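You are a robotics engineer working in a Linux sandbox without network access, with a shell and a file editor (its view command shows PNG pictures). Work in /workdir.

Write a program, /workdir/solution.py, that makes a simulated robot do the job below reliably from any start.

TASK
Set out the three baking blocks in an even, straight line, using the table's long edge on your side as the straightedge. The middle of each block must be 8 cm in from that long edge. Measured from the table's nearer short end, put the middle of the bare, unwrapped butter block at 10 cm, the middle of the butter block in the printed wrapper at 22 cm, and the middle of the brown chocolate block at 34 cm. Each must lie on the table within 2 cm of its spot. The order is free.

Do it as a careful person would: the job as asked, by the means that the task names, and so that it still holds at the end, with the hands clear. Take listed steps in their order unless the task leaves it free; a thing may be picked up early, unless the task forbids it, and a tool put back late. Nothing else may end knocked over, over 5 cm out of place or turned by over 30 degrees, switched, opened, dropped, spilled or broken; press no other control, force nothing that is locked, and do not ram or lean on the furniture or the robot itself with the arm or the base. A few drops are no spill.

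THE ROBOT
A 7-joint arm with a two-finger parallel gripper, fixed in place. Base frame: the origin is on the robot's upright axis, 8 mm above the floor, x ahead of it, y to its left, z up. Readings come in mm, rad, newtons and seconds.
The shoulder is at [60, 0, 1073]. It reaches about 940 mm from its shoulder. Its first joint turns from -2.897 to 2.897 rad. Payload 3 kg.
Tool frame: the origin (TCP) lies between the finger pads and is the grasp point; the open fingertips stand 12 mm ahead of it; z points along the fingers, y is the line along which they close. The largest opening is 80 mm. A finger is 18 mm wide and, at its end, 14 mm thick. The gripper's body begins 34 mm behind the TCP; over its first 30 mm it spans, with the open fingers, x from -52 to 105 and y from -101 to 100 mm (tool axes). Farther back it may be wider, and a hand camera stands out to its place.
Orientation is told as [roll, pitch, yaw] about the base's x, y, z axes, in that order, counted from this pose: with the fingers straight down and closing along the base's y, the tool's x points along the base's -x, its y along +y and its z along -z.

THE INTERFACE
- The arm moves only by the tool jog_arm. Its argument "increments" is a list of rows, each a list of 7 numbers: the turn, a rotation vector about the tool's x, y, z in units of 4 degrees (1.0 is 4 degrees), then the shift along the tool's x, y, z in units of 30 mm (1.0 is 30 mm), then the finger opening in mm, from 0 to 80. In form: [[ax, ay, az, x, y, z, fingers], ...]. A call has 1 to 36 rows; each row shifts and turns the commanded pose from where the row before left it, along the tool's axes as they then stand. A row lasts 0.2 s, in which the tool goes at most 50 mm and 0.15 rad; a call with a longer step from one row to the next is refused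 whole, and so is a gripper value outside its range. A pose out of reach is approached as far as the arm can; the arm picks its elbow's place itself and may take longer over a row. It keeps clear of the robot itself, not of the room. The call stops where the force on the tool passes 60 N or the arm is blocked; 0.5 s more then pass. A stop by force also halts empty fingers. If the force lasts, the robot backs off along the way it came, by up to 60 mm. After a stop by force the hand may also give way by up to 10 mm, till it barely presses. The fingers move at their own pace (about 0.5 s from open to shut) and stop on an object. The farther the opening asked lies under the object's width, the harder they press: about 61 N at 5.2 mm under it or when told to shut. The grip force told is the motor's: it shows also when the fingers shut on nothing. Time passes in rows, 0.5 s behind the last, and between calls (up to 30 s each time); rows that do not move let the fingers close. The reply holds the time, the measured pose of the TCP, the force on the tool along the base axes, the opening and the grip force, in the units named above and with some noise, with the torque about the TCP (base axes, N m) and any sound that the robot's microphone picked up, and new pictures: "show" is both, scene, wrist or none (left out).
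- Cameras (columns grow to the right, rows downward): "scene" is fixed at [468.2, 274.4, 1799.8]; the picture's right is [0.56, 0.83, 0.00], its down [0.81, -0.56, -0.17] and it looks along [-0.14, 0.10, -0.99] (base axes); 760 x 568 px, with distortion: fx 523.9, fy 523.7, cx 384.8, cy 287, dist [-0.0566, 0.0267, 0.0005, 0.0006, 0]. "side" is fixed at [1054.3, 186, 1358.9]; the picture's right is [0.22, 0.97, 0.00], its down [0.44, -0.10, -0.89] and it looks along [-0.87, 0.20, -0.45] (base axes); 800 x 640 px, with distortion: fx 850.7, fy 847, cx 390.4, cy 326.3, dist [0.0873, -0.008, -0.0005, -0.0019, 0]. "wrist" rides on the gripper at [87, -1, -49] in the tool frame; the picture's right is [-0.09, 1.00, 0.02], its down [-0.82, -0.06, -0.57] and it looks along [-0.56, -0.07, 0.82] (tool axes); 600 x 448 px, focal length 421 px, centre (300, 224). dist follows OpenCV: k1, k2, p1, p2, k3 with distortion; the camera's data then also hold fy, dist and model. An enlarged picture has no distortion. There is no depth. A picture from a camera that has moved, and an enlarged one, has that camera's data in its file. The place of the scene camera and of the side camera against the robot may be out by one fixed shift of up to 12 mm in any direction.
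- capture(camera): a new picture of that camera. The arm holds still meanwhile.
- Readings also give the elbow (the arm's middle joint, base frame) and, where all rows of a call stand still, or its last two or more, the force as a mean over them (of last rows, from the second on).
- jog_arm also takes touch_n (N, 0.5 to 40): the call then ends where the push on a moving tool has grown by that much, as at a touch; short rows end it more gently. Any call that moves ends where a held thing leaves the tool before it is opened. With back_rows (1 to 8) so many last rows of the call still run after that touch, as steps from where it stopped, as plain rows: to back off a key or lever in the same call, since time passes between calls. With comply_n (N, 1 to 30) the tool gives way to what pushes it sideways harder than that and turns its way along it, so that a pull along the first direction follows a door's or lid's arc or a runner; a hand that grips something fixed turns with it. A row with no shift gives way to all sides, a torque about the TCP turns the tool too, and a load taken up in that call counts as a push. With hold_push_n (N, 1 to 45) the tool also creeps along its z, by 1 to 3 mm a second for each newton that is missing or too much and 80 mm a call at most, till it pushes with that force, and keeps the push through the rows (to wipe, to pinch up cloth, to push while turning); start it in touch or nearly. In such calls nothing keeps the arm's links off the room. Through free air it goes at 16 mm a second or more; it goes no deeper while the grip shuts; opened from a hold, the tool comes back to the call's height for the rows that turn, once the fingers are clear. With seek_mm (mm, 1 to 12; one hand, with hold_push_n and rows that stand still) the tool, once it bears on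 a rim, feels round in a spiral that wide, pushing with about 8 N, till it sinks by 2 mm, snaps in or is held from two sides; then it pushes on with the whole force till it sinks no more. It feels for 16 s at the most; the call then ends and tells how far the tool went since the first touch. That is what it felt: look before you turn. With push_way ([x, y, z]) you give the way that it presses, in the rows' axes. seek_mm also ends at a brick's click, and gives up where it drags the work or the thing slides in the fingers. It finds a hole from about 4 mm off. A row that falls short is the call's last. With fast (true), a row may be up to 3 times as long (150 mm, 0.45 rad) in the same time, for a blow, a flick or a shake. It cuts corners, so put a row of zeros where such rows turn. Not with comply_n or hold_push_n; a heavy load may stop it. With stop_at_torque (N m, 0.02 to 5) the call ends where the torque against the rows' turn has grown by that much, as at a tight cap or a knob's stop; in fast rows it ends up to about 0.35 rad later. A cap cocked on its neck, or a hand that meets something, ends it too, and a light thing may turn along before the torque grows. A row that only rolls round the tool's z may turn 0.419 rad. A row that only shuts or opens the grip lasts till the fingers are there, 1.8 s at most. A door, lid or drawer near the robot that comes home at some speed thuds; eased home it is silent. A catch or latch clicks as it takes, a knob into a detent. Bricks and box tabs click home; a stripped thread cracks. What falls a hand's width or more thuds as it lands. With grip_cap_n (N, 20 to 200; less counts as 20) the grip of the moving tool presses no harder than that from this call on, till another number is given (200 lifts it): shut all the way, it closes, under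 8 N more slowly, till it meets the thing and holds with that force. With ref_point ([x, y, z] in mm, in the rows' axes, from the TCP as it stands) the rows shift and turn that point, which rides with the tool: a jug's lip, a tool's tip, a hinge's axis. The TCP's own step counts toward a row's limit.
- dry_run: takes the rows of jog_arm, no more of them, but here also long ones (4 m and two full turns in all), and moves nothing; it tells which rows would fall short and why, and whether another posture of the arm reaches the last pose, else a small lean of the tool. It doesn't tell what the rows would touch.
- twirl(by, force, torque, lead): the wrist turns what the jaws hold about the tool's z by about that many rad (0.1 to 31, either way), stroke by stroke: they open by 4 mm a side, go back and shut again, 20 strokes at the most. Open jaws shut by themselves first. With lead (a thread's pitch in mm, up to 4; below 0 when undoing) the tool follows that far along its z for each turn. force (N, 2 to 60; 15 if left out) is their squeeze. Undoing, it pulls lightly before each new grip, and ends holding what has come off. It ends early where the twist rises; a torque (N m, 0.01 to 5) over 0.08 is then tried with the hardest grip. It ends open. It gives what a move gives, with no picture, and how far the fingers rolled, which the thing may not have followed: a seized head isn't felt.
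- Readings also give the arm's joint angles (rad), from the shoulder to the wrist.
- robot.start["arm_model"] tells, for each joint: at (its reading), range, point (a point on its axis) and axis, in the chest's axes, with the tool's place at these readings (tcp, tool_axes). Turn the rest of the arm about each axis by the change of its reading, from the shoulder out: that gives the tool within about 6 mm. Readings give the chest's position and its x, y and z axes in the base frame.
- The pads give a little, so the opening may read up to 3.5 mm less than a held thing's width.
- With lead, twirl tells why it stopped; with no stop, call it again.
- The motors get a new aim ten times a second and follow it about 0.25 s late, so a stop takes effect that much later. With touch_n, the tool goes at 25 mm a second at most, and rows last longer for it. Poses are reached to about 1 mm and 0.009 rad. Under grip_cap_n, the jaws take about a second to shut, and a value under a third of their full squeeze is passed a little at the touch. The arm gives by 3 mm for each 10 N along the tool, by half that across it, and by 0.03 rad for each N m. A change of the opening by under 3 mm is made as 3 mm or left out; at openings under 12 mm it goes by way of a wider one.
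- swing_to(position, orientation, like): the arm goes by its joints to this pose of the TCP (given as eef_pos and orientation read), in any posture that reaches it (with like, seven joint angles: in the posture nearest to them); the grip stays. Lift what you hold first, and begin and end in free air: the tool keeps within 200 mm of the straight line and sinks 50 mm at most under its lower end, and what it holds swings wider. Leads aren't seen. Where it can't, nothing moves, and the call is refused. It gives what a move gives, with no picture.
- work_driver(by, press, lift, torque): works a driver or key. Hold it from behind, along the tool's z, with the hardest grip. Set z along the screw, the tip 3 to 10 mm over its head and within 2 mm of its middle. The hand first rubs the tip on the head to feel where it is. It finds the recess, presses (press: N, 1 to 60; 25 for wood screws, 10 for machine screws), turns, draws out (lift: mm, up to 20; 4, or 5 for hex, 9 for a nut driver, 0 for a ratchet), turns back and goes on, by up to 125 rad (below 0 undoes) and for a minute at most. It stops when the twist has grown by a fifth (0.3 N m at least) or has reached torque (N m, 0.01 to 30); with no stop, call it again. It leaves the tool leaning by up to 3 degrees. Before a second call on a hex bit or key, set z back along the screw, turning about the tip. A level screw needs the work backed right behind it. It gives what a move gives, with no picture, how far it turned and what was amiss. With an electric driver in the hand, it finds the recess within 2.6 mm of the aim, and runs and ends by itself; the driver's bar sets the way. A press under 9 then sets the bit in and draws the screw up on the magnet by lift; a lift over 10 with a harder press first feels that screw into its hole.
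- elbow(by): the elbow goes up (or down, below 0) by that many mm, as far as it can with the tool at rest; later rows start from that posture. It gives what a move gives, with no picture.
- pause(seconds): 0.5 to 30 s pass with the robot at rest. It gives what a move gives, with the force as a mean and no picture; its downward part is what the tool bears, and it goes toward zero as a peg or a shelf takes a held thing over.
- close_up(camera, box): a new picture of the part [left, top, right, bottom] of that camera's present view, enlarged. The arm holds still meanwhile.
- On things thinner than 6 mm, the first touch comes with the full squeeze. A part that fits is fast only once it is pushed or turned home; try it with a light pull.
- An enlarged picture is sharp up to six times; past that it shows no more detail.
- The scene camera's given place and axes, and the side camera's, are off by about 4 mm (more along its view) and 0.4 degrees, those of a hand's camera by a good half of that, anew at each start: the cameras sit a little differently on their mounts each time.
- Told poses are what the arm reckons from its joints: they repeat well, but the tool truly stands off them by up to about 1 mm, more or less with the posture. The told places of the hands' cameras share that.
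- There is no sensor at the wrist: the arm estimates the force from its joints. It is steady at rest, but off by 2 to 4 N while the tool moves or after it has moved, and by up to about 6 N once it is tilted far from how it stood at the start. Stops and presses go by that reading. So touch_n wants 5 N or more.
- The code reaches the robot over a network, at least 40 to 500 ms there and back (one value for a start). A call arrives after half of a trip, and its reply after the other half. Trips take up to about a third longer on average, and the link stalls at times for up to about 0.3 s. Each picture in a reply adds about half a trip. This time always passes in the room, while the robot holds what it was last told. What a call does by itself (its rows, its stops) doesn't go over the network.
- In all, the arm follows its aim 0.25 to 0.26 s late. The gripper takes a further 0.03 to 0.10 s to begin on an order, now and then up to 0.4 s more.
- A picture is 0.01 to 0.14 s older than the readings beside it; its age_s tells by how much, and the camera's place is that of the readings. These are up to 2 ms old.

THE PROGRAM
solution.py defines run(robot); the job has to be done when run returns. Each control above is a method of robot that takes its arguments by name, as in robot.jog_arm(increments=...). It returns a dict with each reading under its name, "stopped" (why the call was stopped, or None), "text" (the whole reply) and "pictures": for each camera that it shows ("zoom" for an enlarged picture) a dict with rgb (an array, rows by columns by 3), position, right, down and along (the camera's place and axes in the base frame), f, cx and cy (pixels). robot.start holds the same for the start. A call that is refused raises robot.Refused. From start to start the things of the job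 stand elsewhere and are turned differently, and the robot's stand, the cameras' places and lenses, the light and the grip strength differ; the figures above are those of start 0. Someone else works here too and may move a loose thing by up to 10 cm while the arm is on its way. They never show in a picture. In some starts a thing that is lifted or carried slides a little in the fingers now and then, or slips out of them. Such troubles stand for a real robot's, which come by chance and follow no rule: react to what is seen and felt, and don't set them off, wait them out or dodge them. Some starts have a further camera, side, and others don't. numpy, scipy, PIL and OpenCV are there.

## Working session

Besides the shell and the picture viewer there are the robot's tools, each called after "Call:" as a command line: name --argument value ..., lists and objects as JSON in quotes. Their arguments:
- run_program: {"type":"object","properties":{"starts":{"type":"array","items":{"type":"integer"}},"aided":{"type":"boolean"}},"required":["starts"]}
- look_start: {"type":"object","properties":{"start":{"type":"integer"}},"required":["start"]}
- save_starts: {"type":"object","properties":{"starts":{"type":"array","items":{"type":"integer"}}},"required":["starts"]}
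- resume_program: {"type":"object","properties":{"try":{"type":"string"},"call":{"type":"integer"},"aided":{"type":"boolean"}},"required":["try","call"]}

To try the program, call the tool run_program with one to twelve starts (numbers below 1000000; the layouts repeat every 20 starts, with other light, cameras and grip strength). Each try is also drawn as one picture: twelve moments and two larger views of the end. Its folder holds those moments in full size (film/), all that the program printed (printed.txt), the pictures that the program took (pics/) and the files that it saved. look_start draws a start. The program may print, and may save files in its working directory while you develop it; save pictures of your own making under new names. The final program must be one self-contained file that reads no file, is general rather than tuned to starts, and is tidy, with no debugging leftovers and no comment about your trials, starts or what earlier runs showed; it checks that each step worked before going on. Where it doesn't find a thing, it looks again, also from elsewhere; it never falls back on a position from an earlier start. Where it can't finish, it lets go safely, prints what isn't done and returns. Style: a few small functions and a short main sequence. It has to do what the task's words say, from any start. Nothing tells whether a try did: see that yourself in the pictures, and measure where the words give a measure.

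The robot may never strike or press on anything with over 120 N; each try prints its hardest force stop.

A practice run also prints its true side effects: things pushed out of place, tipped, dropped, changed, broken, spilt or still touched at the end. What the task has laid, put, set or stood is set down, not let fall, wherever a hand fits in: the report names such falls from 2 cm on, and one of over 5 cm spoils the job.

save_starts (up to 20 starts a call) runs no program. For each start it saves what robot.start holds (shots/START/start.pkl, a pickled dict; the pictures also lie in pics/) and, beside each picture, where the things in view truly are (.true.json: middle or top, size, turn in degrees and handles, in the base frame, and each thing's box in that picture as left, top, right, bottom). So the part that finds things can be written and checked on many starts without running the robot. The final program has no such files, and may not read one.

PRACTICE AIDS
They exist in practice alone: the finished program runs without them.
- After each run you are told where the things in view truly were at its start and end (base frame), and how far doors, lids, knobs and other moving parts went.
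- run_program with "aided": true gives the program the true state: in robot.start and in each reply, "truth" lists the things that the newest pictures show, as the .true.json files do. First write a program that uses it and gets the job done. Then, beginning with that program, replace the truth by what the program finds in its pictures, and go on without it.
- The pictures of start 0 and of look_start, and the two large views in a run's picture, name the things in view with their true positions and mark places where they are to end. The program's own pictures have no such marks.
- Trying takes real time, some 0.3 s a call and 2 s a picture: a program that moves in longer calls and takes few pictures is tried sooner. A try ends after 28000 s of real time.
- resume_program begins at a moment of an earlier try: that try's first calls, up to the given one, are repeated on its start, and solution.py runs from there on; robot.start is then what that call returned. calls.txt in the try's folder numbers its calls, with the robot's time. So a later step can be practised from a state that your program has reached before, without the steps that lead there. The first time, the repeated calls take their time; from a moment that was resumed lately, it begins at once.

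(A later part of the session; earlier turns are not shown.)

```bash
cd /workdir && cat dev/main.py
```

```text
"""Sets two butter blocks and a chocolate block out in a line along the table's long edge.

The hand camera measures the table's corner, then surveys the top. One block is moved at a
time and the top is surveyed anew after each attempt, until all are seen on their spots.
Lengths are in mm, angles in rad.
"""
from dataclasses import dataclass, replace
from itertools import product

import cv2
import numpy as np
from scipy import ndimage as ndi
from scipy.optimize import least_squares
from scipy.spatial import KDTree
from scipy.spatial.transform import Rotation

WRAPPED, BARE, CHOCOLATE = "wrapped butter", "bare butter", "chocolate"
SIZES = {WRAPPED: (118, 62, 62), BARE: (80, 62, 58), CHOCOLATE: (70, 50, 20)}  # nominal
FROM_END = {BARE: 100, WRAPPED: 220, CHOCOLATE: 340}
FROM_EDGE = 80
ON_SPOT = 9  # a block seen farther than this from its spot is set down again
MAX_ROUNDS = 14

WORKTOP = 900.0  # usual height of a worktop; it only aims the looks that measure this one
SHOULDER = np.array([60.0, 0.0, 1073.0])
MAX_STRETCH = 710  # shoulder to wrist, a little short of a straight elbow
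WRIST_TURNS = np.radians([-95, 195])  # the hand's yaw, counted from the arm's bearing
OPEN = 80
FINGERTIP = 12
GRIP_N = 20
TOUCH_N = 6


class Failed(Exception):
    """A step did not work."""


# ---------------------------------------------------------------- geometry

@dataclass
class Frame:
    """A level frame. A block's frame lies in the middle of its top, x along its length."""
    origin: np.ndarray
    yaw: float
    size: tuple = (0, 0, 0)
    way: int = 1  # -1 mirrors x

    def axes(self):
        return Rotation.from_euler("z", self.yaw).as_matrix() * [self.way, 1, 1]

    def at(self, x, y, z=0.0):
        return self.origin + np.stack(np.broadcast_arrays(x, y, z), -1) @ self.axes().T

    def grid(self, xs, ys, z=0.0):
        return self.at(*np.meshgrid(xs, ys), z)

    def local(self, points):
        return (points - self.origin) @ self.axes()

    def outside(self, points):
        """How far the points lie outside the footprint."""
        return (np.abs(self.local(points)) - np.divide(self.size, 2))[..., :2].max(-1)


def tool_axes(angles):
    return Rotation.from_euler("xyz", angles).as_matrix() * [-1, 1, -1]


def bearing(point):
    return np.arctan2(point[1] - SHOULDER[1], point[0] - SHOULDER[0])


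def signed(angle):
    return np.add(angle, np.pi) % (2 * np.pi) - np.pi


def wound(yaw, point):
    """The yaw, give or take full turns, nearest to the middle of the wrist's range."""
    middle = bearing(point) + WRIST_TURNS.mean()
    return middle + signed(yaw - middle)


def reachable(tcp, angles):
    down = tool_axes(angles)[:, 2]
    flange = tcp - 207 * down - SHOULDER
    stretch = np.hypot(flange @ down, np.linalg.norm(np.cross(flange, down)) - 88)
    turn = wound(angles[2], tcp) - bearing(tcp)
    return stretch < MAX_STRETCH and WRIST_TURNS[0] < turn < WRIST_TURNS[1]


def hand_boxes(opening):
    """Finger ends, knuckles, body and cameras as [x, y, z] ranges in the tool frame."""
    gap = opening / 2
    fingers = [[(-9, 9), sorted((side * gap, side * (gap + thick))), (-34, end)]
               for thick, end in ((14, FINGERTIP), (26, -14)) for side in (1, -1)]
    body = [[(-26, 26), (-102, 102), (-200, -34)], [(-53, 112), (-25, 25), (-200, -42)]]
    return np.array(fingers + body, float)


def corners(box):
    return np.array(list(product(*box)))


# ---------------------------------------------------------------- pictures

def camera_axes(pic):
    return np.array([pic["right"], pic["down"], pic["along"]])


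def project(pic, points):
    ray = (points - pic["position"]) @ camera_axes(pic).T
    flat = ray[..., :2] / np.maximum(ray[..., 2:], 1.0)
    k1, k2 = pic.get("dist", (0, 0))[:2]
    r2 = np.minimum((flat ** 2).sum(-1, keepdims=True), 1.5)
    return np.float32(pic["f"] * (1 + r2 * (k1 + r2 * k2)) * flat + [pic["cx"], pic["cy"]])


def prepared(pic, hidden=()):
    """Adds log colours (lightness, red over green, green over blue) and a mask of the clear view."""
    logs = np.log(cv2.GaussianBlur(np.float32(pic["rgb"]), (0, 0), 0.8) + 15)
    clear = np.ones(logs.shape[:2], np.uint8)
    for solid in hidden:
        cv2.fillConvexPoly(clear, cv2.convexHull(np.int32(project(pic, solid))), 0)
    colour = logs @ np.float32([[1 / 3, 1, 0], [1 / 3, -1, 1], [1 / 3, 0, -1]])
    return dict(pic, colour=colour, clear=clear)


def sample(pic, points):
    """The picture's colours at a grid of points, and whether it shows them."""
    pixels = project(pic, points)
    colour = cv2.remap(pic["colour"], pixels, None, cv2.INTER_LINEAR, borderMode=cv2.BORDER_REPLICATE)
    return colour, cv2.remap(pic["clear"], pixels, None, cv2.INTER_NEAREST) > 0


def sample_all(pics, points):
    return map(np.array, zip(*(sample(pic, points) for pic in pics)))


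def contrast(colour, sigma, axes):
    return np.linalg.norm(ndi.gaussian_gradient_magnitude(colour * [1, 2, 2], sigma, axes=axes), axis=-1)


def on_level(eye, rays, z):
    """Where rays from the eye meet the height z."""
    return eye + rays * (z - eye[2]) / rays[..., 2:]


# ---------------------------------------------------------------- the arm

class Hand:
    """Moves the tool, checks that it arrived, and takes pictures with the hand camera."""

    def __init__(self, robot):
        self.robot, self.state = robot, robot.start
        self.fingers = OPEN
        self.camera_error = np.zeros(3)  # of its told place, in its own axes
        camera = robot.start["pictures"]["wrist"]
        self.eye = (camera["position"] - self.tcp) @ self.axes
        self.gaze = camera["along"] @ self.axes

    @property
    def tcp(self):
        return np.array(self.state["eef_pos"])

    @property
    def axes(self):
        return tool_axes(self.state["orientation"])

    def check_at(self, tcp):
        if np.linalg.norm(self.tcp - tcp) > 5:
            raise Failed(f"the hand fell short of its aim ({self.state['stopped']})")

    def swing(self, tcp, angles):
        """Goes through free air to a pose, ending with the elbow up."""
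        heading = bearing(tcp - 207 * tool_axes(angles)[:, 2])
        upright = np.array([heading, 0.2, 0, 1.7, 0, 1.1, heading - wound(angles[2], tcp)])
        try:
            self.state = self.robot.swing_to(position=tcp.tolist(), orientation=signed(angles).tolist(),
                                             like=upright.tolist())
        except self.robot.Refused as refusal:
            raise Failed(f"a pose is out of reach ({refusal})") from None
        self.check_at(tcp)

    def jog(self, tcp, turn=0.0, step=25.0, **options):
        """Goes straight toward a place, `step` a row at most, turning about the vertical."""
        count = int(max(np.linalg.norm(tcp - self.tcp) / step, abs(turn) / 0.11)) + 1
        spin, shift = np.array([0, 0, turn / count]), (tcp - self.tcp) / count
        rows = [[*np.degrees(spin @ self.axes) / 4,
                 *Rotation.from_rotvec(-i * spin).apply(shift) @ self.axes / 30, self.fingers]
                for i in range(count)]
        for first in range(0, count, 36):
            self.state = self.robot.jog_arm(increments=np.array(rows[first:first + 36]).tolist(), **options)
            if self.state["stopped"]:
                break

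    def move(self, tcp, turn=0.0, step=25.0, **options):
        self.jog(tcp, turn, step, **options)
        self.check_at(tcp)

    def set_fingers(self, opening):
        self.fingers = float(opening)
        self.state = self.robot.jog_arm(increments=[[0] * 6 + [self.fingers]] * 3, grip_cap_n=GRIP_N)

    def picture(self):
        pic = self.robot.capture(camera="wrist")["pictures"]["wrist"]
        pic = dict(pic, position=pic["position"] + self.camera_error @ camera_axes(pic))
        fingers = hand_boxes(self.state["opening"])[:4] + [-5, 5]
        return prepared(pic, [self.tcp + corners(box) @ self.axes.T for box in fingers])

    def look(self, eye, target, turn=3.05):
        """A picture of the target from the eye, with the hand turned so far from the arm's bearing."""
        upright = Rotation.from_euler("z", bearing(eye) + turn)
        lean, _ = Rotation.align_vectors(target - eye, upright.apply(self.gaze * [-1, 1, -1]))
        angles = (lean * upright).as_euler("xyz")
        self.swing(eye - tool_axes(angles) @ self.eye, angles)
        return self.picture()


# ---------------------------------------------------------------- the table

def rough_edge(pic):
    """The near edge of the widest dark, even surface in reach, as a frame with y pointing inward."""
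    points = Frame(np.array([0, 0, WORKTOP]), 0).grid(*[np.arange(-1100, 1100, 3.0)] * 2)
    colour, seen = sample(pic, points)
    sharp = seen & (ndi.gaussian_gradient_magnitude(colour[..., 0], 0.8) > 0.035)
    even = ndi.binary_erosion(seen & ~sharp)
    wide = ndi.binary_erosion(even, iterations=14) & (np.abs(np.hypot(*points.T[:2]).T - 600) < 200)
    if not wide.any():
        raise Failed("no table is in view")
    patches = ndi.label(even)[0]
    top = patches == np.bincount(patches[wide], np.exp(-2 * colour[wide, 0])).argmax()
    inside, rim = points[top][::20], points[ndi.binary_dilation(top, iterations=2) & sharp]
    lines = []
    for yaw in np.radians(np.arange(0, 360, 0.5)):
        inward = np.array([-np.sin(yaw), np.cos(yaw), 0])
        offsets = np.percentile(inside @ inward, 6) - np.arange(0, 80, 2.0)
        votes = (np.abs(rim @ inward - offsets[:, None]) < 4).sum(1) * (offsets > 250)
        lines.append((votes.max(), Frame(offsets[votes.argmax()] * inward + [0, 0, WORKTOP], yaw)))
    return max(lines, key=lambda line: line[0])[1]


def border_in_strip(pic, line, x, reach):
    """The y at which the tiled floor gives way to the even table, in a strip across the line."""
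    ys = np.arange(-reach, reach, 1.0)
    colour, seen = sample(pic, line.grid(np.arange(x - 30.0, x + 30), ys))
    seen, grey = seen.all(1), colour[..., 0]
    pattern = np.abs(ndi.gaussian_filter(grey, 1.2, order=(0, 1))).max(1)
    tiled = np.cumsum(np.log2(np.clip(pattern / 0.045, 0.5, 2)) * seen)
    if tiled.max() < 15 or tiled.max() - tiled[-1] < 10:
        return np.nan
    step = np.gradient(ndi.median_filter(grey.mean(1), 7)) * (np.abs(ys - ys[tiled.argmax()]) <= 5)
    return np.average(ys, weights=step ** 4 + 1e-20)


def find_border(pic, line, xs, reach):
    """Two points on the straight border that most strips across the line agree on."""
    ys = np.array([border_in_strip(pic, line, x, reach) for x in xs])
    level = ys - np.linspace(-0.08, 0.08, 17)[:, None] * xs
    agreeing = (np.abs(level[:, None] - level[..., None]) < 2).reshape(-1, len(xs))
    good = agreeing[agreeing.sum(1).argmax()]
    if good.sum() < 5:
        raise Failed("the table's edge is not in view")
    ends = xs[good][[0, -1]]
    return line.at(ends, np.polyval(np.polyfit(xs[good], ys[good], 1), ends))


def find_borders(pic, table, reach):
    """Points on the long edge and on the short end, near where `table` has them."""
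    end = Frame(table.origin, table.yaw - table.way * np.pi / 2, way=-table.way)
    return (find_border(pic, table, np.arange(40.0, 380, 10), 70),
            find_border(pic, end, np.arange(55.0, 260, 10), reach))


def fit_table(sightings, guess):
    """The table's corner and the hand camera's mounting error that best explain the sightings."""
    def table_of(p):
        return replace(guess, origin=guess.at(*p[:2]), yaw=guess.yaw + p[2])

    def misfit(p):
        return np.concatenate([table_of(p).local(points + p[3:] @ camera_axes(pic))[:, axis]
                               for pic, borders in sightings for points, axis in zip(borders, (1, 0))] + [p[3:] / 6])

    fit = least_squares(misfit, np.zeros(6), x_scale="jac", loss="soft_l1")
    if np.median(np.abs(fit.fun)) > 2:
        raise Failed("the views of the table's corner disagree")
    return table_of(fit.x), fit.x[3:]


def measure_corner(hand, guess):
    """Finds the corner near the guess and measures it from straight above, with the camera turned several ways."""
    pic = hand.look(guess.at(0, 0, 400), guess.origin)
    table, _ = fit_table([(pic, find_borders(pic, guess, 250))], guess)
    sightings = []
    for target, turn in (((0, 0), 3.05), ((110, 110), 3.05), ((90, 60), 1.9), ((0, 0), 0.6), ((30, 30), -1.1)):
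        try:
            pic = hand.look(table.at(12, 12, 290), table.at(*target), turn)
            sightings.append((pic, find_borders(pic, table, 60)))
        except Failed as trouble:
            print(f"Leaving out one view of the corner: {trouble}.")
    if len(sightings) < 3:
        raise Failed("too few views show the table's corner")
    table, hand.camera_error = fit_table(sightings, table)
    return table


def find_corner(hand):
    """The frame in the table's nearer corner: x along the long edge, y inward."""
    for distance, way in product((250, 450, 100), (1, -1)):
        try:
            edge = rough_edge(prepared(hand.robot.capture(camera="scene")["pictures"]["scene"]))
            return measure_corner(hand, Frame(edge.at(-way * distance, 0), edge.yaw, way=way))
        except Failed as trouble:
            print(f"Looking elsewhere for the table's corner: {trouble}.")
    raise Failed("the table's corner was not found")


def feel_top(hand, table):
    """The table's frame at the height of its top, felt by a light touch where the top is barest."""
    points = table.grid(np.arange(0, 320, 2.0), np.arange(0, 260, 2.0))
    colour, seen = sample(hand.look(table.at(130, 40, 440), table.at(150, 130)), points)
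    room = 2 * ndi.distance_transform_edt(np.pad(seen & (contrast(colour, 0.8, (0, 1)) < 0.07), 1))[1:-1, 1:-1]
    if room.max() < 60:
        raise Failed("the table has no bare place to touch")
    place = points.reshape(-1, 3)[room.argmax()]
    hand.swing(place + [0, 0, 160], (0, 0, table.yaw + np.pi / 2))
    hand.move(place + [0, 0, 60])
    hand.jog(place - [0, 0, 50], step=2, touch_n=TOUCH_N)
    touched, height = hand.state["stopped"], hand.tcp[2] - FINGERTIP
    hand.move(place + [0, 0, 160])
    if not touched:
        raise Failed("the table's top was not felt")
    return replace(table, origin=np.append(table.origin[:2], height))


# ---------------------------------------------------------------- things on the table

def likeness(name, colour):
    """How well colours, taken against the table's, suit the block: 0 to 1."""
    light, red, yellow = np.moveaxis(colour, -1, 0)
    if name == CHOCOLATE:
        return np.interp(red, (0.04, 0.16), (0, 1)) * (light < 0.4)
    return np.interp(np.maximum(yellow, yellow + red), (0.02, 0.1), (0.3, 1)) * np.interp(light, (0.15, 0.45), (0, 1))


def search_block(name, pics, steel, area, xs, ys, others=()):
    """The likeliest place of the block's top on a 2 mm grid, by colour and outline, and its score."""
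    points = area.grid(xs, ys)
    colours, seen = sample_all(pics, points)
    share = seen / np.maximum(seen.sum(0), 1)
    tint = (share * likeness(name, colours - steel)).sum(0)
    edges = (share * np.minimum(contrast(colours, 0.8, (1, 2)) / 0.12, 1)).sum(0)
    for other in others:
        tint[other.outside(points) < 0] = -1
    stencil = Frame(area.origin, area.yaw, way=area.way).grid(*[np.arange(-80, 81, 2)] * 2)
    found = []
    for yaw in area.yaw + np.radians(np.arange(-90, 90, 5)):
        out = Frame(area.origin, yaw, SIZES[name]).outside(stencil)
        face, rim, around = (part / part.sum() for part in (out < -2, np.abs(out) < 1.9, np.abs(out - 6) < 3))
        score = cv2.filter2D(tint, -1, face - around / 2).clip(0) * cv2.filter2D(edges, -1, rim)
        found.append((Frame(points.reshape(-1, 3)[score.argmax()], yaw, SIZES[name]), score.max()))
    return max(found, key=lambda match: match[1])


def side_offset(pics, block, quarter, half):
    """How far outward one half of one side of the block's top is seen to lie."""
    side = Frame(block.origin, block.yaw + quarter * np.pi / 2)
    out, along = np.roll(block.size[:2], quarter) / 2
    steps = np.arange(-8, 8.1, 0.5)
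    colours, seen = sample_all(pics, side.grid(out + steps, half * along * np.linspace(0.1, 0.85, 20)))
    change = contrast(colours.mean(1), 2, (1,)) * seen.all((1, 2))[:, None]
    strength = (change / (change.max(1, keepdims=True) + 0.02)).sum(0) + 0.01
    return steps[(strength * np.exp(-(steps / 10) ** 2)).argmax()]


def refine_block(pics, block):
    """Fits the block's outline to the edges in the pictures."""
    for _ in range(3):
        offsets = np.array([[side_offset(pics, block, quarter, half) for half in (-1, 1)] for quarter in range(4)])
        ahead, behind = offsets.mean(1).reshape(2, 2)
        levers = 0.475 * np.tile(block.size[1::-1], 2)
        turn = (offsets[:, 0] - offsets[:, 1]) @ levers / (levers @ levers)
        block = Frame(block.at(*(ahead - behind) / 2), block.yaw + turn, block.size)
    return block


def edge_agreement(pics, table, points):
    """How well the views agree on an edge at each point, counting what they see against the table."""
    colours, seen = sample_all(pics, points)
    for pic, shown in zip(pics, seen):
        behind = table.local(on_level(pic["position"], points - pic["position"], table.origin[2]))
        shown &= (behind[..., 0] > 8) & (behind[..., 1] > 30)
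    grey, count = colours[..., 0], seen.sum(0)
    detail = (grey - ndi.uniform_filter(grey, (1, 5, 5))) * seen
    detail /= np.sqrt(ndi.uniform_filter(detail ** 2, (1, 5, 5)) + 0.035 ** 2)
    return (detail.sum(0) ** 2 - (detail ** 2).sum(0)) / np.maximum(count * (count - 1), 6)


def find_clutter(pics, table, xs, ys):
    """Points on the edges of whatever stands on the table, at the heights where the views agree."""
    heights = np.arange(-12, 94, 3.0)
    sweep = ndi.uniform_filter([edge_agreement(pics, table, table.grid(xs, ys, z)) for z in heights], (1, 5, 5))
    score, height = sweep.max(0), heights[sweep.argmax(0)]
    sharp = (score > 0.2) & (score > 0.8 * ndi.maximum_filter(score, 7)) & (height > -8)
    points = table.grid(xs, ys, np.maximum(height, 14))[sharp]  # an edge on the top is a low thing's foot
    return points[KDTree(points).query_ball_point(points, 12, return_length=True) >= 4]


@dataclass
class Scene:
    table: Frame
    steel: np.ndarray  # the table's colour
    blocks: dict
    clutter: np.ndarray

    def spot(self, name):
        return self.table.at(FROM_END[name], FROM_EDGE)

    def distance(self, name):
        return np.linalg.norm((self.blocks[name].origin - self.spot(name))[:2])

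    def misplaced(self):
        return [name for name in self.blocks if self.distance(name) > ON_SPOT]


def read_scene(pics, table):
    xs, ys = np.arange(-30, 900, 2.0), np.arange(-40, 530, 2.0)
    colours, seen = sample_all(pics, table.grid(np.arange(20, 600, 10), np.arange(40, 240, 10)))
    steel, blocks = np.median(colours[seen], axis=0), {}
    clutter = find_clutter(pics, table, xs, ys)
    for name, size in SIZES.items():
        level = replace(table, origin=table.at(0, 0, size[2]))
        block, score = search_block(name, pics, steel, level, xs, ys, blocks.values())
        if score > 0.25 and table.local(block.origin)[:2].min() > 12:
            blocks[name] = refine_block(pics, block)
            clutter = clutter[blocks[name].outside(clutter) > 8]
    return Scene(table, steel, blocks, clutter)


def survey(hand, table):
    """Looks over the table from many places, and from others if a block is not found."""
    looks = [((70, 70), (170, 110)), ((130, 210), (230, 260)), ((230, 0), (250, 240)), ((300, 140), (220, 120)),
             ((390, 240), (330, 240)), ((440, 30), (520, 200)), ((530, 180), (560, 180)), ((660, 100), (600, 190))]
    for shift in ((0, 0), (50, -40), (-50, 20)):
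        pics = []
        for eye, target in looks:
            try:
                pics.append(hand.look(table.at(*np.add(eye, shift), 490), table.at(*np.add(target, shift))))
            except Failed as trouble:
                print(f"Leaving out one view of the table: {trouble}.")
        if len(pics) >= 5 and len((scene := read_scene(pics, table)).blocks) == len(SIZES):
            return scene
    raise Failed("not all three blocks were found")


# ---------------------------------------------------------------- planning

@dataclass
class Grip:
    """How the hand holds a block, in the block's frame."""
    quarter: int  # quarter turns of the hand against the block
    lean: float  # about the line along which the fingers close
    shift: float  # from the block's middle, along the gripped faces
    depth: float  # of the TCP under the block's top
    width: float
    opening: float

    def pose(self, block):
        yaw = block.yaw + self.quarter * np.pi / 2
        return Frame(block.origin, yaw).at(self.shift, 0, -self.depth), (0, self.lean, yaw)


@dataclass
class Move:
    name: str
    grip: Grip
    source: Frame
    target: Frame  # its yaw differs from the source's by the turn that the wrist makes
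    lift: float


def grips(block):
    """Ways to hold the block, each with its cost, the plainest first."""
    options = []
    for quarter, lean, shift, depth, play in product(range(4), range(0, 37, 6), (0, 10, -10, 20, -20), (20, 10), (24, 10)):
        width = block.size[1 - quarter % 2]
        grip = Grip(quarter, np.radians(lean), shift, min(depth, block.size[2] - 16 - lean / 12),
                    width, min(width + play, OPEN))
        if width <= OPEN - 8 and grip not in (known for _, known in options[-4:]):
            options.append((0.4 * lean + abs(shift) * np.prod(block.size) / 2e5 + 20 - depth, grip))
    return sorted(options, key=lambda option: option[0])


def top_points(block):
    xs, ys = (np.linspace(-side / 2, side / 2, int(side / 5)) for side in block.size[:2])
    return block.grid(xs, ys).reshape(-1, 3)


def tightness(grip, block, obstacles):
    """The cost of having the open hand at the block: zero with room to spare, infinite with none."""
    tcp, angles = grip.pose(block)
    if not reachable(tcp, angles):
        return np.inf
    points = (np.vstack([obstacles, top_points(block)]) - tcp) @ tool_axes(angles)
    low, high = np.moveaxis(hand_boxes(grip.opening), -1, 0)[:, :, None]
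    room = np.linalg.norm(np.maximum(low - points, points - high).clip(0), axis=-1).min(1)
    return np.inf if room.min() < 1.5 else (np.maximum(9 - room, 0) ** 2).sum()


def carry_height(source, target, obstacles):
    """The lift that takes the block clear over everything along its way."""
    foot, tallest = source.origin[2] - source.size[2], 0
    for part in np.linspace(0, 1, 25)[1:-1]:
        passing = Frame(source.origin + part * (target.origin - source.origin),
                        source.yaw + part * (target.yaw - source.yaw), source.size)
        tallest = (obstacles[passing.outside(obstacles) < 28, 2] - foot).max(initial=tallest)
    return tallest + 18


def best_move(scene, name, place):
    """The cheapest way to set the block down at the place, square to the table: (cost, move)."""
    block, best = scene.blocks[name], (np.inf, None)
    obstacles = np.vstack([scene.clutter] + [top_points(b) for b in scene.blocks.values() if b is not block])
    goal = replace(block, origin=place + [0, 0, block.size[2]])
    near_block, near_goal = (obstacles[frame.outside(obstacles) < 130] for frame in (block, goal))
    for cost, grip in grips(block):
        if cost >= best[0]:
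            break
        cost += tightness(grip, block, near_block)
        yaw = wound(grip.pose(block)[1][2], block.origin)
        for quarter in range(4 if cost < best[0] else 0):
            turn = wound(scene.table.yaw + (quarter + grip.quarter) * np.pi / 2, place) - yaw
            target = replace(goal, yaw=block.yaw + turn)
            if target.outside(near_goal).min(initial=np.inf) < 8:
                continue
            total = cost + 4 * abs(turn) + 15 * (quarter % 2 == 0) + tightness(grip, target, near_goal)
            if total < best[0] and total + (lift := carry_height(block, target, obstacles)) - 18 < best[0]:
                best = total + lift - 18, Move(name, grip, block, target, lift)
    return best


def best_plan(scene, first_steps=None):
    """The cheapest order that puts every block on its spot: (cost, first move)."""
    steps = first_steps or [(name, scene.spot(name)) for name in scene.misplaced()]
    best = (np.inf if steps else 0, None)
    for name, place in steps:
        cost, move = best_move(scene, name, place)
        if cost < best[0]:
            cost += best_plan(replace(scene, blocks={**scene.blocks, name: move.target}))[0]
        if cost < best[0]:
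            best = cost, move
    return best


def next_move(scene):
    """The move to make now; where the blocks are in each other's way, one is first put aside."""
    _, move = best_plan(scene)
    if move is None:
        places = [place for place in scene.table.grid(range(100, 600, 120), (110, 230)).reshape(-1, 3)
                  if np.linalg.norm((scene.clutter - place)[:, :2], axis=1).min(initial=np.inf) > 85]
        _, move = best_plan(scene, list(product(scene.blocks, places)))
    if move is None:
        raise Failed("the hand has no room to move the blocks")
    return move


# ---------------------------------------------------------------- moving a block

def last_look(hand, scene, move):
    """The block's place as seen from just above it; fails if it is no longer where it was."""
    pics, block, span = [hand.picture()], move.source, np.arange(-130, 131, 2.0)
    seen, score = search_block(move.name, pics, scene.steel, block, span, span)
    seen = refine_block(pics, seen)
    if score < 0.15 or np.linalg.norm(seen.origin - block.origin) > 9 or abs(seen.yaw - block.yaw) > 0.12:
        raise Failed("it is not where it was")
    closing = hand.axes[:, 1]
    return replace(seen, origin=block.origin + closing * ((seen.origin - block.origin) @ closing))


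def check_held(hand, grip):
    if not -7 < hand.state["opening"] - grip.width < 5:
        raise Failed("it is not in the fingers")


def pick(hand, scene, move):
    tcp, angles = move.grip.pose(move.source)
    back = -tool_axes(angles)[:, 2]
    hand.swing(tcp + 190 * back - 40 * np.array([np.cos(bearing(tcp)), np.sin(bearing(tcp)), 0]), angles)
    hand.move(tcp + 110 * back)
    hand.move(tcp + (move.grip.depth + 40) * back, touch_n=TOUCH_N + 2)
    seen = last_look(hand, scene, move)
    hand.set_fingers(move.grip.opening)
    tcp, _ = move.grip.pose(seen)
    hand.move(tcp + (move.grip.depth + 24) * back, seen.yaw - move.source.yaw, touch_n=TOUCH_N + 2)
    hand.move(tcp, step=3, touch_n=TOUCH_N)
    hand.set_fingers(0)
    check_held(hand, move.grip)


def carry(hand, move):
    tcp, angles = move.grip.pose(move.target)
    hand.move(hand.tcp + [0, 0, move.lift], step=10)
    check_held(hand, move.grip)
    turn = wound(angles[2], tcp) - wound(hand.state["orientation"][2], hand.tcp)
    hand.move(tcp + [0, 0, move.lift], turn, step=20)
    check_held(hand, move.grip)


def let_go(hand, move):
    """Lowers what is held until it bears on something, opens and draws the hand clear."""
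    level = move.grip.pose(move.source)[0][2]
    if hand.fingers == 0 and hand.state["opening"] > 10 and hand.tcp[2] > level + 3:
        for height, step in ((12, 5), (-5, 1.5)):
            hand.jog(np.append(hand.tcp[:2], min(level + height, hand.tcp[2])), step=step, touch_n=TOUCH_N)
    hand.set_fingers(move.grip.opening)
    hand.move(hand.tcp - 80 * hand.axes[:, 2], step=15)
    hand.fingers = OPEN
    hand.move(Frame(hand.tcp, bearing(hand.tcp)).at(-40, 0, 100))


def transfer(hand, scene, move):
    """One attempt at a move; the hand ends empty and clear whatever happens."""
    try:
        pick(hand, scene, move)
        carry(hand, move)
    except Failed as trouble:
        print(f"Broke off moving the {move.name}: {trouble}.")
    finally:
        let_go(hand, move)


def run(robot):
    hand, left = Hand(robot), list(SIZES)
    try:
        table = feel_top(hand, find_corner(hand))
        scene = survey(hand, table)
        for _ in range(MAX_ROUNDS):
            if not (left := scene.misplaced()):
                print("All three blocks lie on their spots.")
                return
            transfer(hand, scene, next_move(scene))
            scene = survey(hand, table)
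        raise Failed("too many attempts")
    except (Failed, robot.Refused) as trouble:
        print(f"Not finished: {trouble}. Not seen on its spot: {', '.join(left)}.")
```

```bash
cd /workdir && cat dev/debug_tail.py dev/exp_push.py dev/common.py dev/ed.py dev/show.py dev/t7.py; ls runs | tail -30
```

```text
# ---- development instrumentation
import pickle, time as _t
np.set_printoptions(precision=1, suppress=True, linewidth=200)
LOG = dict(fit=[], scenes=[], looks=[], calls=[], moves=[])
_NM = {'butter block': WRAPPED, 'opened butter block': BARE, 'chocolate block': CHOCOLATE}
TRUTH = {}
_out = open('debug.txt', 'w')
def dbg(*a): print(*a, file=_out, flush=True)
def _slim(p): return {k: v for k, v in p.items() if k != 'colour'}
class _Spy:
    def __init__(s, r): s.r = r; s.start = r.start; s.Refused = r.Refused
    def __getattr__(s, n):
        def call(**kw):
            x = getattr(s.r, n)(**kw)
            TRUTH.update({_NM.get(t['name'], t['name']): t for t in x.get('truth', [])})
            if n != 'capture':
                LOG['calls'].append((n, kw, {k: v for k, v in x.items() if k != 'pictures'}))
                dbg('   ', n, len(kw.get('increments', [])), kw.get('touch_n', ''), x['time'], x['eef_pos'], x['ft_force'], x['opening'], x['finger_force'], x['stopped'], x.get('sound', ''), np.array(x['joint angles']))
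            return x
        return call
_fit, _read, _next, _last, _run, _search = fit_table, read_scene, next_move, last_look, run, search_block
def fit_table(s, g):
    LOG['fit'].append(([(_slim(p), b) for p, b in s], vars(g)))
    t, e = _fit(s, g); dbg('TABLE', t.origin, round(np.degrees(t.yaw), 2), e); LOG['table'] = vars(t); return t, e
def search_block(name, pics, steel, area, *a):
    b, s = _search(name, pics, steel, area, *a); dbg('  search', name, len(pics), round(s, 2), b.origin)
    if len(pics) == 1: LOG['looks'].append((name, _slim(pics[0]), steel, vars(area), dict(TRUTH)))
    return b, s
def read_scene(pics, table):
    t0 = _t.process_time(); s = _read(pics, table)
    LOG['scenes'].append(([_slim(p) for p in pics], vars(table), {k: vars(b) for k, b in s.blocks.items()}, s.clutter, dict(TRUTH)))
    dbg('SCENE', round(_t.process_time() - t0, 1), len(s.clutter), *[(k[:4], table.local(b.origin)[:2], b.origin[:2] - TRUTH[k]['centre'][:2] if k in TRUTH else '') for k, b in s.blocks.items()]); return s
def next_move(scene):
    t0 = _t.process_time(); m = _next(scene)
    LOG['moves'].append((m.name, vars(m.grip), m.lift, scene.table.local(m.target.origin)))
    dbg('MOVE', round(_t.process_time() - t0, 1), m.name, np.array(list(vars(m.grip).values())), scene.table.local(m.target.origin), 'turn', round(np.degrees(m.target.yaw - m.source.yaw)), 'lift', round(m.lift)); return m
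def last_look(hand, scene, move):
    b = _last(hand, scene, move); dbg('LOOK', move.source.local(b.origin), round(np.degrees(b.yaw - move.source.yaw), 1), b.local(np.array(TRUTH[move.name]['centre']))[:2] if move.name in TRUTH else ''); return b
_feel = feel_top
def feel_top(hand, table):
    t = _feel(hand, table); dbg('TOP', t.origin, [v['foot_top_z'][0] for k, v in TRUTH.items() if k in SIZES]); return t
def run(robot):
    try: _run(_Spy(robot))
    finally: pickle.dump(LOG, open('log.pkl', 'wb'))

TABS=[([616.0, 286.0], [147.7, 594.4, 882.0], -0.8203), ([593.0, 338.0], [85.9, 586.0, 895.0], -0.733), ([681.0, 169.0], [179.7, 524.4, 890.0], -0.8203), ([609.0, 327.0], [111.1, 563.2, 890.0], -0.6807), ([623.0, 285.0], [64.4, 615.7, 886.0], -0.6632), ([522.0, 246.0], [74.9, 565.0, 886.0], -0.733), ([627.0, 346.0], [119.3, 536.8, 883.0], -0.7156), ([682.0, 249.0], [200.1, 550.7, 887.0], -0.8901), ([722.0, 259.0], [103.4, 588.7, 881.0], -0.6632), ([505.0, 293.0], [147.8, 567.1, 890.0], -0.7679), ([592.0, -405.0], [517.5, 259.0, 883.0], -1.5708), ([681.0, 342.0], [136.1, 585.5, 885.0], -0.6981), ([699.0, 100.0], [148.8, 506.8, 892.0], -0.8029), ([606.0, 339.0], [59.9, 587.0, 883.0], -0.733), ([567.0, 187.0], [159.4, 508.3, 881.0], -0.8552), ([635.0, 229.0], [221.9, 550.9, 889.0], -0.8378), ([634.0, 378.0], [117.3, 597.8, 890.0], -0.7156), ([663.0, 259.0], [131.1, 587.5, 893.0], -0.6981), ([537.0, 306.0], [84.1, 611.2, 889.0], -0.6807), ([662.0, 224.0], [119.1, 561.5, 883.0], -0.6981)]

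np.set_printoptions(precision=1, suppress=True)
def run(robot):
    hand = Hand(robot); f = open('slide.txt', 'w')
    T = {t['name']: t for t in robot.start['truth']}
    _, o, y = min(TABS, key=lambda t: np.linalg.norm(np.subtract(t[0], T['butter block']['centre'][:2]))); table = Frame(np.array(o), y)
    def upd(): T.update({t['name']: t for t in robot.capture(camera='wrist')['truth']})
    def tell(what):
        upd(); t = T[name]; s = hand.state; yaw = s['orientation'][2]
        print(name[:4], what, Frame(hand.tcp, yaw).local(np.array(t['centre']))[:2], 'dyaw', round(np.degrees(signed(4 * (np.radians(t['yaw']) - yaw)) / 4)), 'tilt', t['tilt'], s['opening'], s['finger_force'], s['ft_force'], (s['stopped'] or '')[:18], file=f, flush=True)
    def push(goal, end, skip=0):
        for rep in range(2):
            t = T[name]; top = np.array([*t['centre'][:2], t['foot_top_z'][1]]); goal[2] = top[2]
            d = goal - top; head = np.arctan2(d[1], d[0])
            q = sorted(range(4), key=lambda q: abs(signed(np.radians(t['yaw']) + q * np.pi / 2 - head)))[skip]
            h0 = np.radians(t['yaw']) + q * np.pi / 2
            flip = min((0, np.pi), key=lambda f: abs(signed(head + f - bearing(top) - WRIST_TURNS.mean())))
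            if rep == 0: hand.swing(top + [0, 0, 150], (0, 0, h0 + flip))
            hand.move(top + [0, 0, 40], signed(h0 + flip - hand.state['orientation'][2])); hand.set_fingers(min(t['size'][1 - q % 2] - 36, 60)); upd()
        back = t['size'][q % 2] / 2 + 9; L = np.linalg.norm(d)
        from scipy.interpolate import CubicHermiteSpline
        c = CubicHermiteSpline([0, 1], [top, goal], [L * Frame(0, h).axes()[:, 0] for h in (h0, end)])
        ts = np.linspace(0, 1, int(L / 5) + 2); P = c(ts); H = np.unwrap(np.arctan2(*c(ts, 1).T[1::-1]))
        hand.move(Frame(top, h0).at(-back - 8, 0, 25)); hand.move(Frame(top, h0).at(-back - 8, 0, -23), step=3, touch_n=6)
        tell(f'down q{q} turn {np.degrees(H[-1] - H[0]):.0f} R {(np.linalg.norm(np.diff(P, axis=0), axis=1) / np.abs(np.diff(H))).min():.0f} L {L:.0f}')
        hand.jog(Frame(top, h0).at(-back, 0, -23), step=3, touch_n=8)
        for part in np.array_split(np.arange(1, len(ts)), max(2, len(ts) // 30 + 1)):
            p, a, rows = hand.tcp, hand.axes, []
            for i in part:
                p2, a2 = Frame(P[i], H[i]).at(-back, 0, -23), tool_axes((0, 0, H[i] + flip))
                rows.append([*np.degrees(Rotation.from_matrix(a.T @ a2).as_rotvec()) / 4, *(p2 - p) @ a / 30, hand.fingers]); p, a = p2, a2
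            hand.state = robot.jog_arm(increments=np.array(rows).tolist(), touch_n=8); tell('push')
        print('   error', table.local(np.array(T[name]['centre']))[:2] - table.local(goal)[:2], file=f)
        hand.move(Frame(hand.tcp, H[-1]).at(-8, 0)); hand.move(hand.tcp + [0, 0, 150]); hand.set_fingers(80)
    for name, u in (('opened butter block', 100), ('butter block', 220)):
        try:
            push(table.at(u, 110), table.yaw + np.pi)
            push(table.at(u, 60), table.yaw - np.pi / 2)
            push(table.at(u + 40, 140), table.yaw + 0.5)
        except Failed as e: print(e); hand.jog(hand.tcp + [0, 0, 150])
import json,pickle,glob,os,numpy as np
np.set_printoptions(precision=1,suppress=True,linewidth=200)
STARTS=sorted(int(os.path.basename(d)) for d in glob.glob('/workdir/shots/*'))
def start(i): return pickle.load(open(f'/workdir/shots/{i}/start.pkl','rb'))
def things(i):
    T={}
    for f in glob.glob(f'/workdir/shots/{i}/pics/*.true.json'):
        for t in json.load(open(f))['things']: T[t['name']]=t
    return T
LAY={}
for i in STARTS[::-1]: LAY.setdefault(i%20,{}).update(things(i))
def logs():
    for s in range(20):
        yield s,pickle.load(open(f'/workdir/runs/{"009" if s<10 else "010"}_start{s}/log.pkl','rb'))
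class Ed:
    def __init__(s,f='/workdir/dev/main.py'): s.f=f; s.s=open(f).read()
    def rep(s,a,b):
        assert s.s.count(a)==1,(s.s.count(a),a)
        s.s=s.s.replace(a,b)
    def between(s,a,b,new):
        i=s.s.index(a);j=s.s.index(b,i) if b else len(s.s);s.s=s.s[:i]+new+s.s[j:]
    def save(s): open(s.f,'w').write(s.s)
import sys; sys.path.insert(0,'dev')
from t7 import *
def load(run): return pickle.load(open(f'/workdir/runs/{run}/log.pkl','rb'))
def full(p): return dict(prepared(p),clear=p['clear'])
def scene_of(L,k):
    P,T,B,C,tr=L['scenes'][k]; return [full(p) for p in P],Scene(Frame(**T),None,{n:Frame(**b) for n,b in B.items()},C),tr
def draw(P,S,zoom=1.5):
    T=S.table;xs,ys=np.arange(-30,900,2.),np.arange(-40,530,2.);C=T.local(S.clutter)
    c,m=sample_all(P,T.grid(xs,ys,10));im=cv2.cvtColor((np.exp((c[...,0]*m).sum(0)/np.maximum(m.sum(0),1))*.6).astype(np.uint8),8)
    im[((C[:,1]+40)/2).round().astype(int),((C[:,0]+30)/2).round().astype(int)]=cv2.applyColorMap((C[:,2]*2.5).astype(np.uint8)[:,None],cv2.COLORMAP_JET)[:,0]
    im=cv2.resize(im,None,fx=zoom,fy=zoom,interpolation=0)
    for b in S.blocks.values():
        q=(T.local(b.at(np.array([1,1,-1,-1])*b.size[0]/2,np.array([1,-1,-1,1])*b.size[1]/2))[:,:2]+[31,41])/2*zoom
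        cv2.polylines(im,[np.int32(q)],True,(255,0,255))
    return im
if __name__=='__main__':
    P,S,_=scene_of(load(sys.argv[1]),int(sys.argv[2]));im=draw(P,S)
    r=[cv2.resize(p['rgb'][...,::-1],(220,im.shape[0]//2),interpolation=cv2.INTER_AREA) for p in P];r+=[r[0]*0]*(8-len(r))
    cv2.imwrite('dev/a.png',np.hstack([im[:im.shape[0]//2*2],np.vstack([np.hstack(r[:4]),np.hstack(r[4:8])])]))
import sys; sys.path.insert(0,'dev')
from common import *
from main import *
def tf(l):
    t=LAY[l%20]['front work table'];F=Frame(np.array(t['top']),np.radians(t['yaw']+90));return Frame(F.at(-905,-377.5),F.yaw)
def prep(p):
    A=tool_axes(p['euler']); return prepared(p,[p['tcp']+corners(b)@A.T for b in hand_boxes(80)[:4]+[-5,5]])
if __name__=='__main__':
  for s,D in logs():
    e=rough_edge(prepared(D['start']['pictures']['scene']));g=Frame(e.at(-250,0),e.yaw);p=prep(D['edge'][0])
    t,_=fit_table([(p,find_borders(p,g,250))],g)
    def pat(xs,ys):
        c,m=sample(p,tf(s).grid(xs,ys));return np.abs(ndi.gaussian_filter(c[...,0],1.2,order=(0,1))).max(1)*100
    print(s,tf(s).local(t.origin),np.percentile(pat(np.arange(60,120.),np.arange(-50,-12.)),[10,50]),np.percentile(pat(np.arange(60,120.),np.arange(10,60.)),[50,90]))
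017_start8
017_start9
018_start9
019_start0
019_start1
019_start11
019_start3
019_start4
019_start6
019_start8
019_start9
020_start0
020_start12
020_start5
021_start0
021_start1
021_start12
021_start4
021_start5
021_start6
021_start8
021_start9
022_start0
022_start1
022_start12
022_start4
022_start5
022_start6
022_start8
022_start9
```

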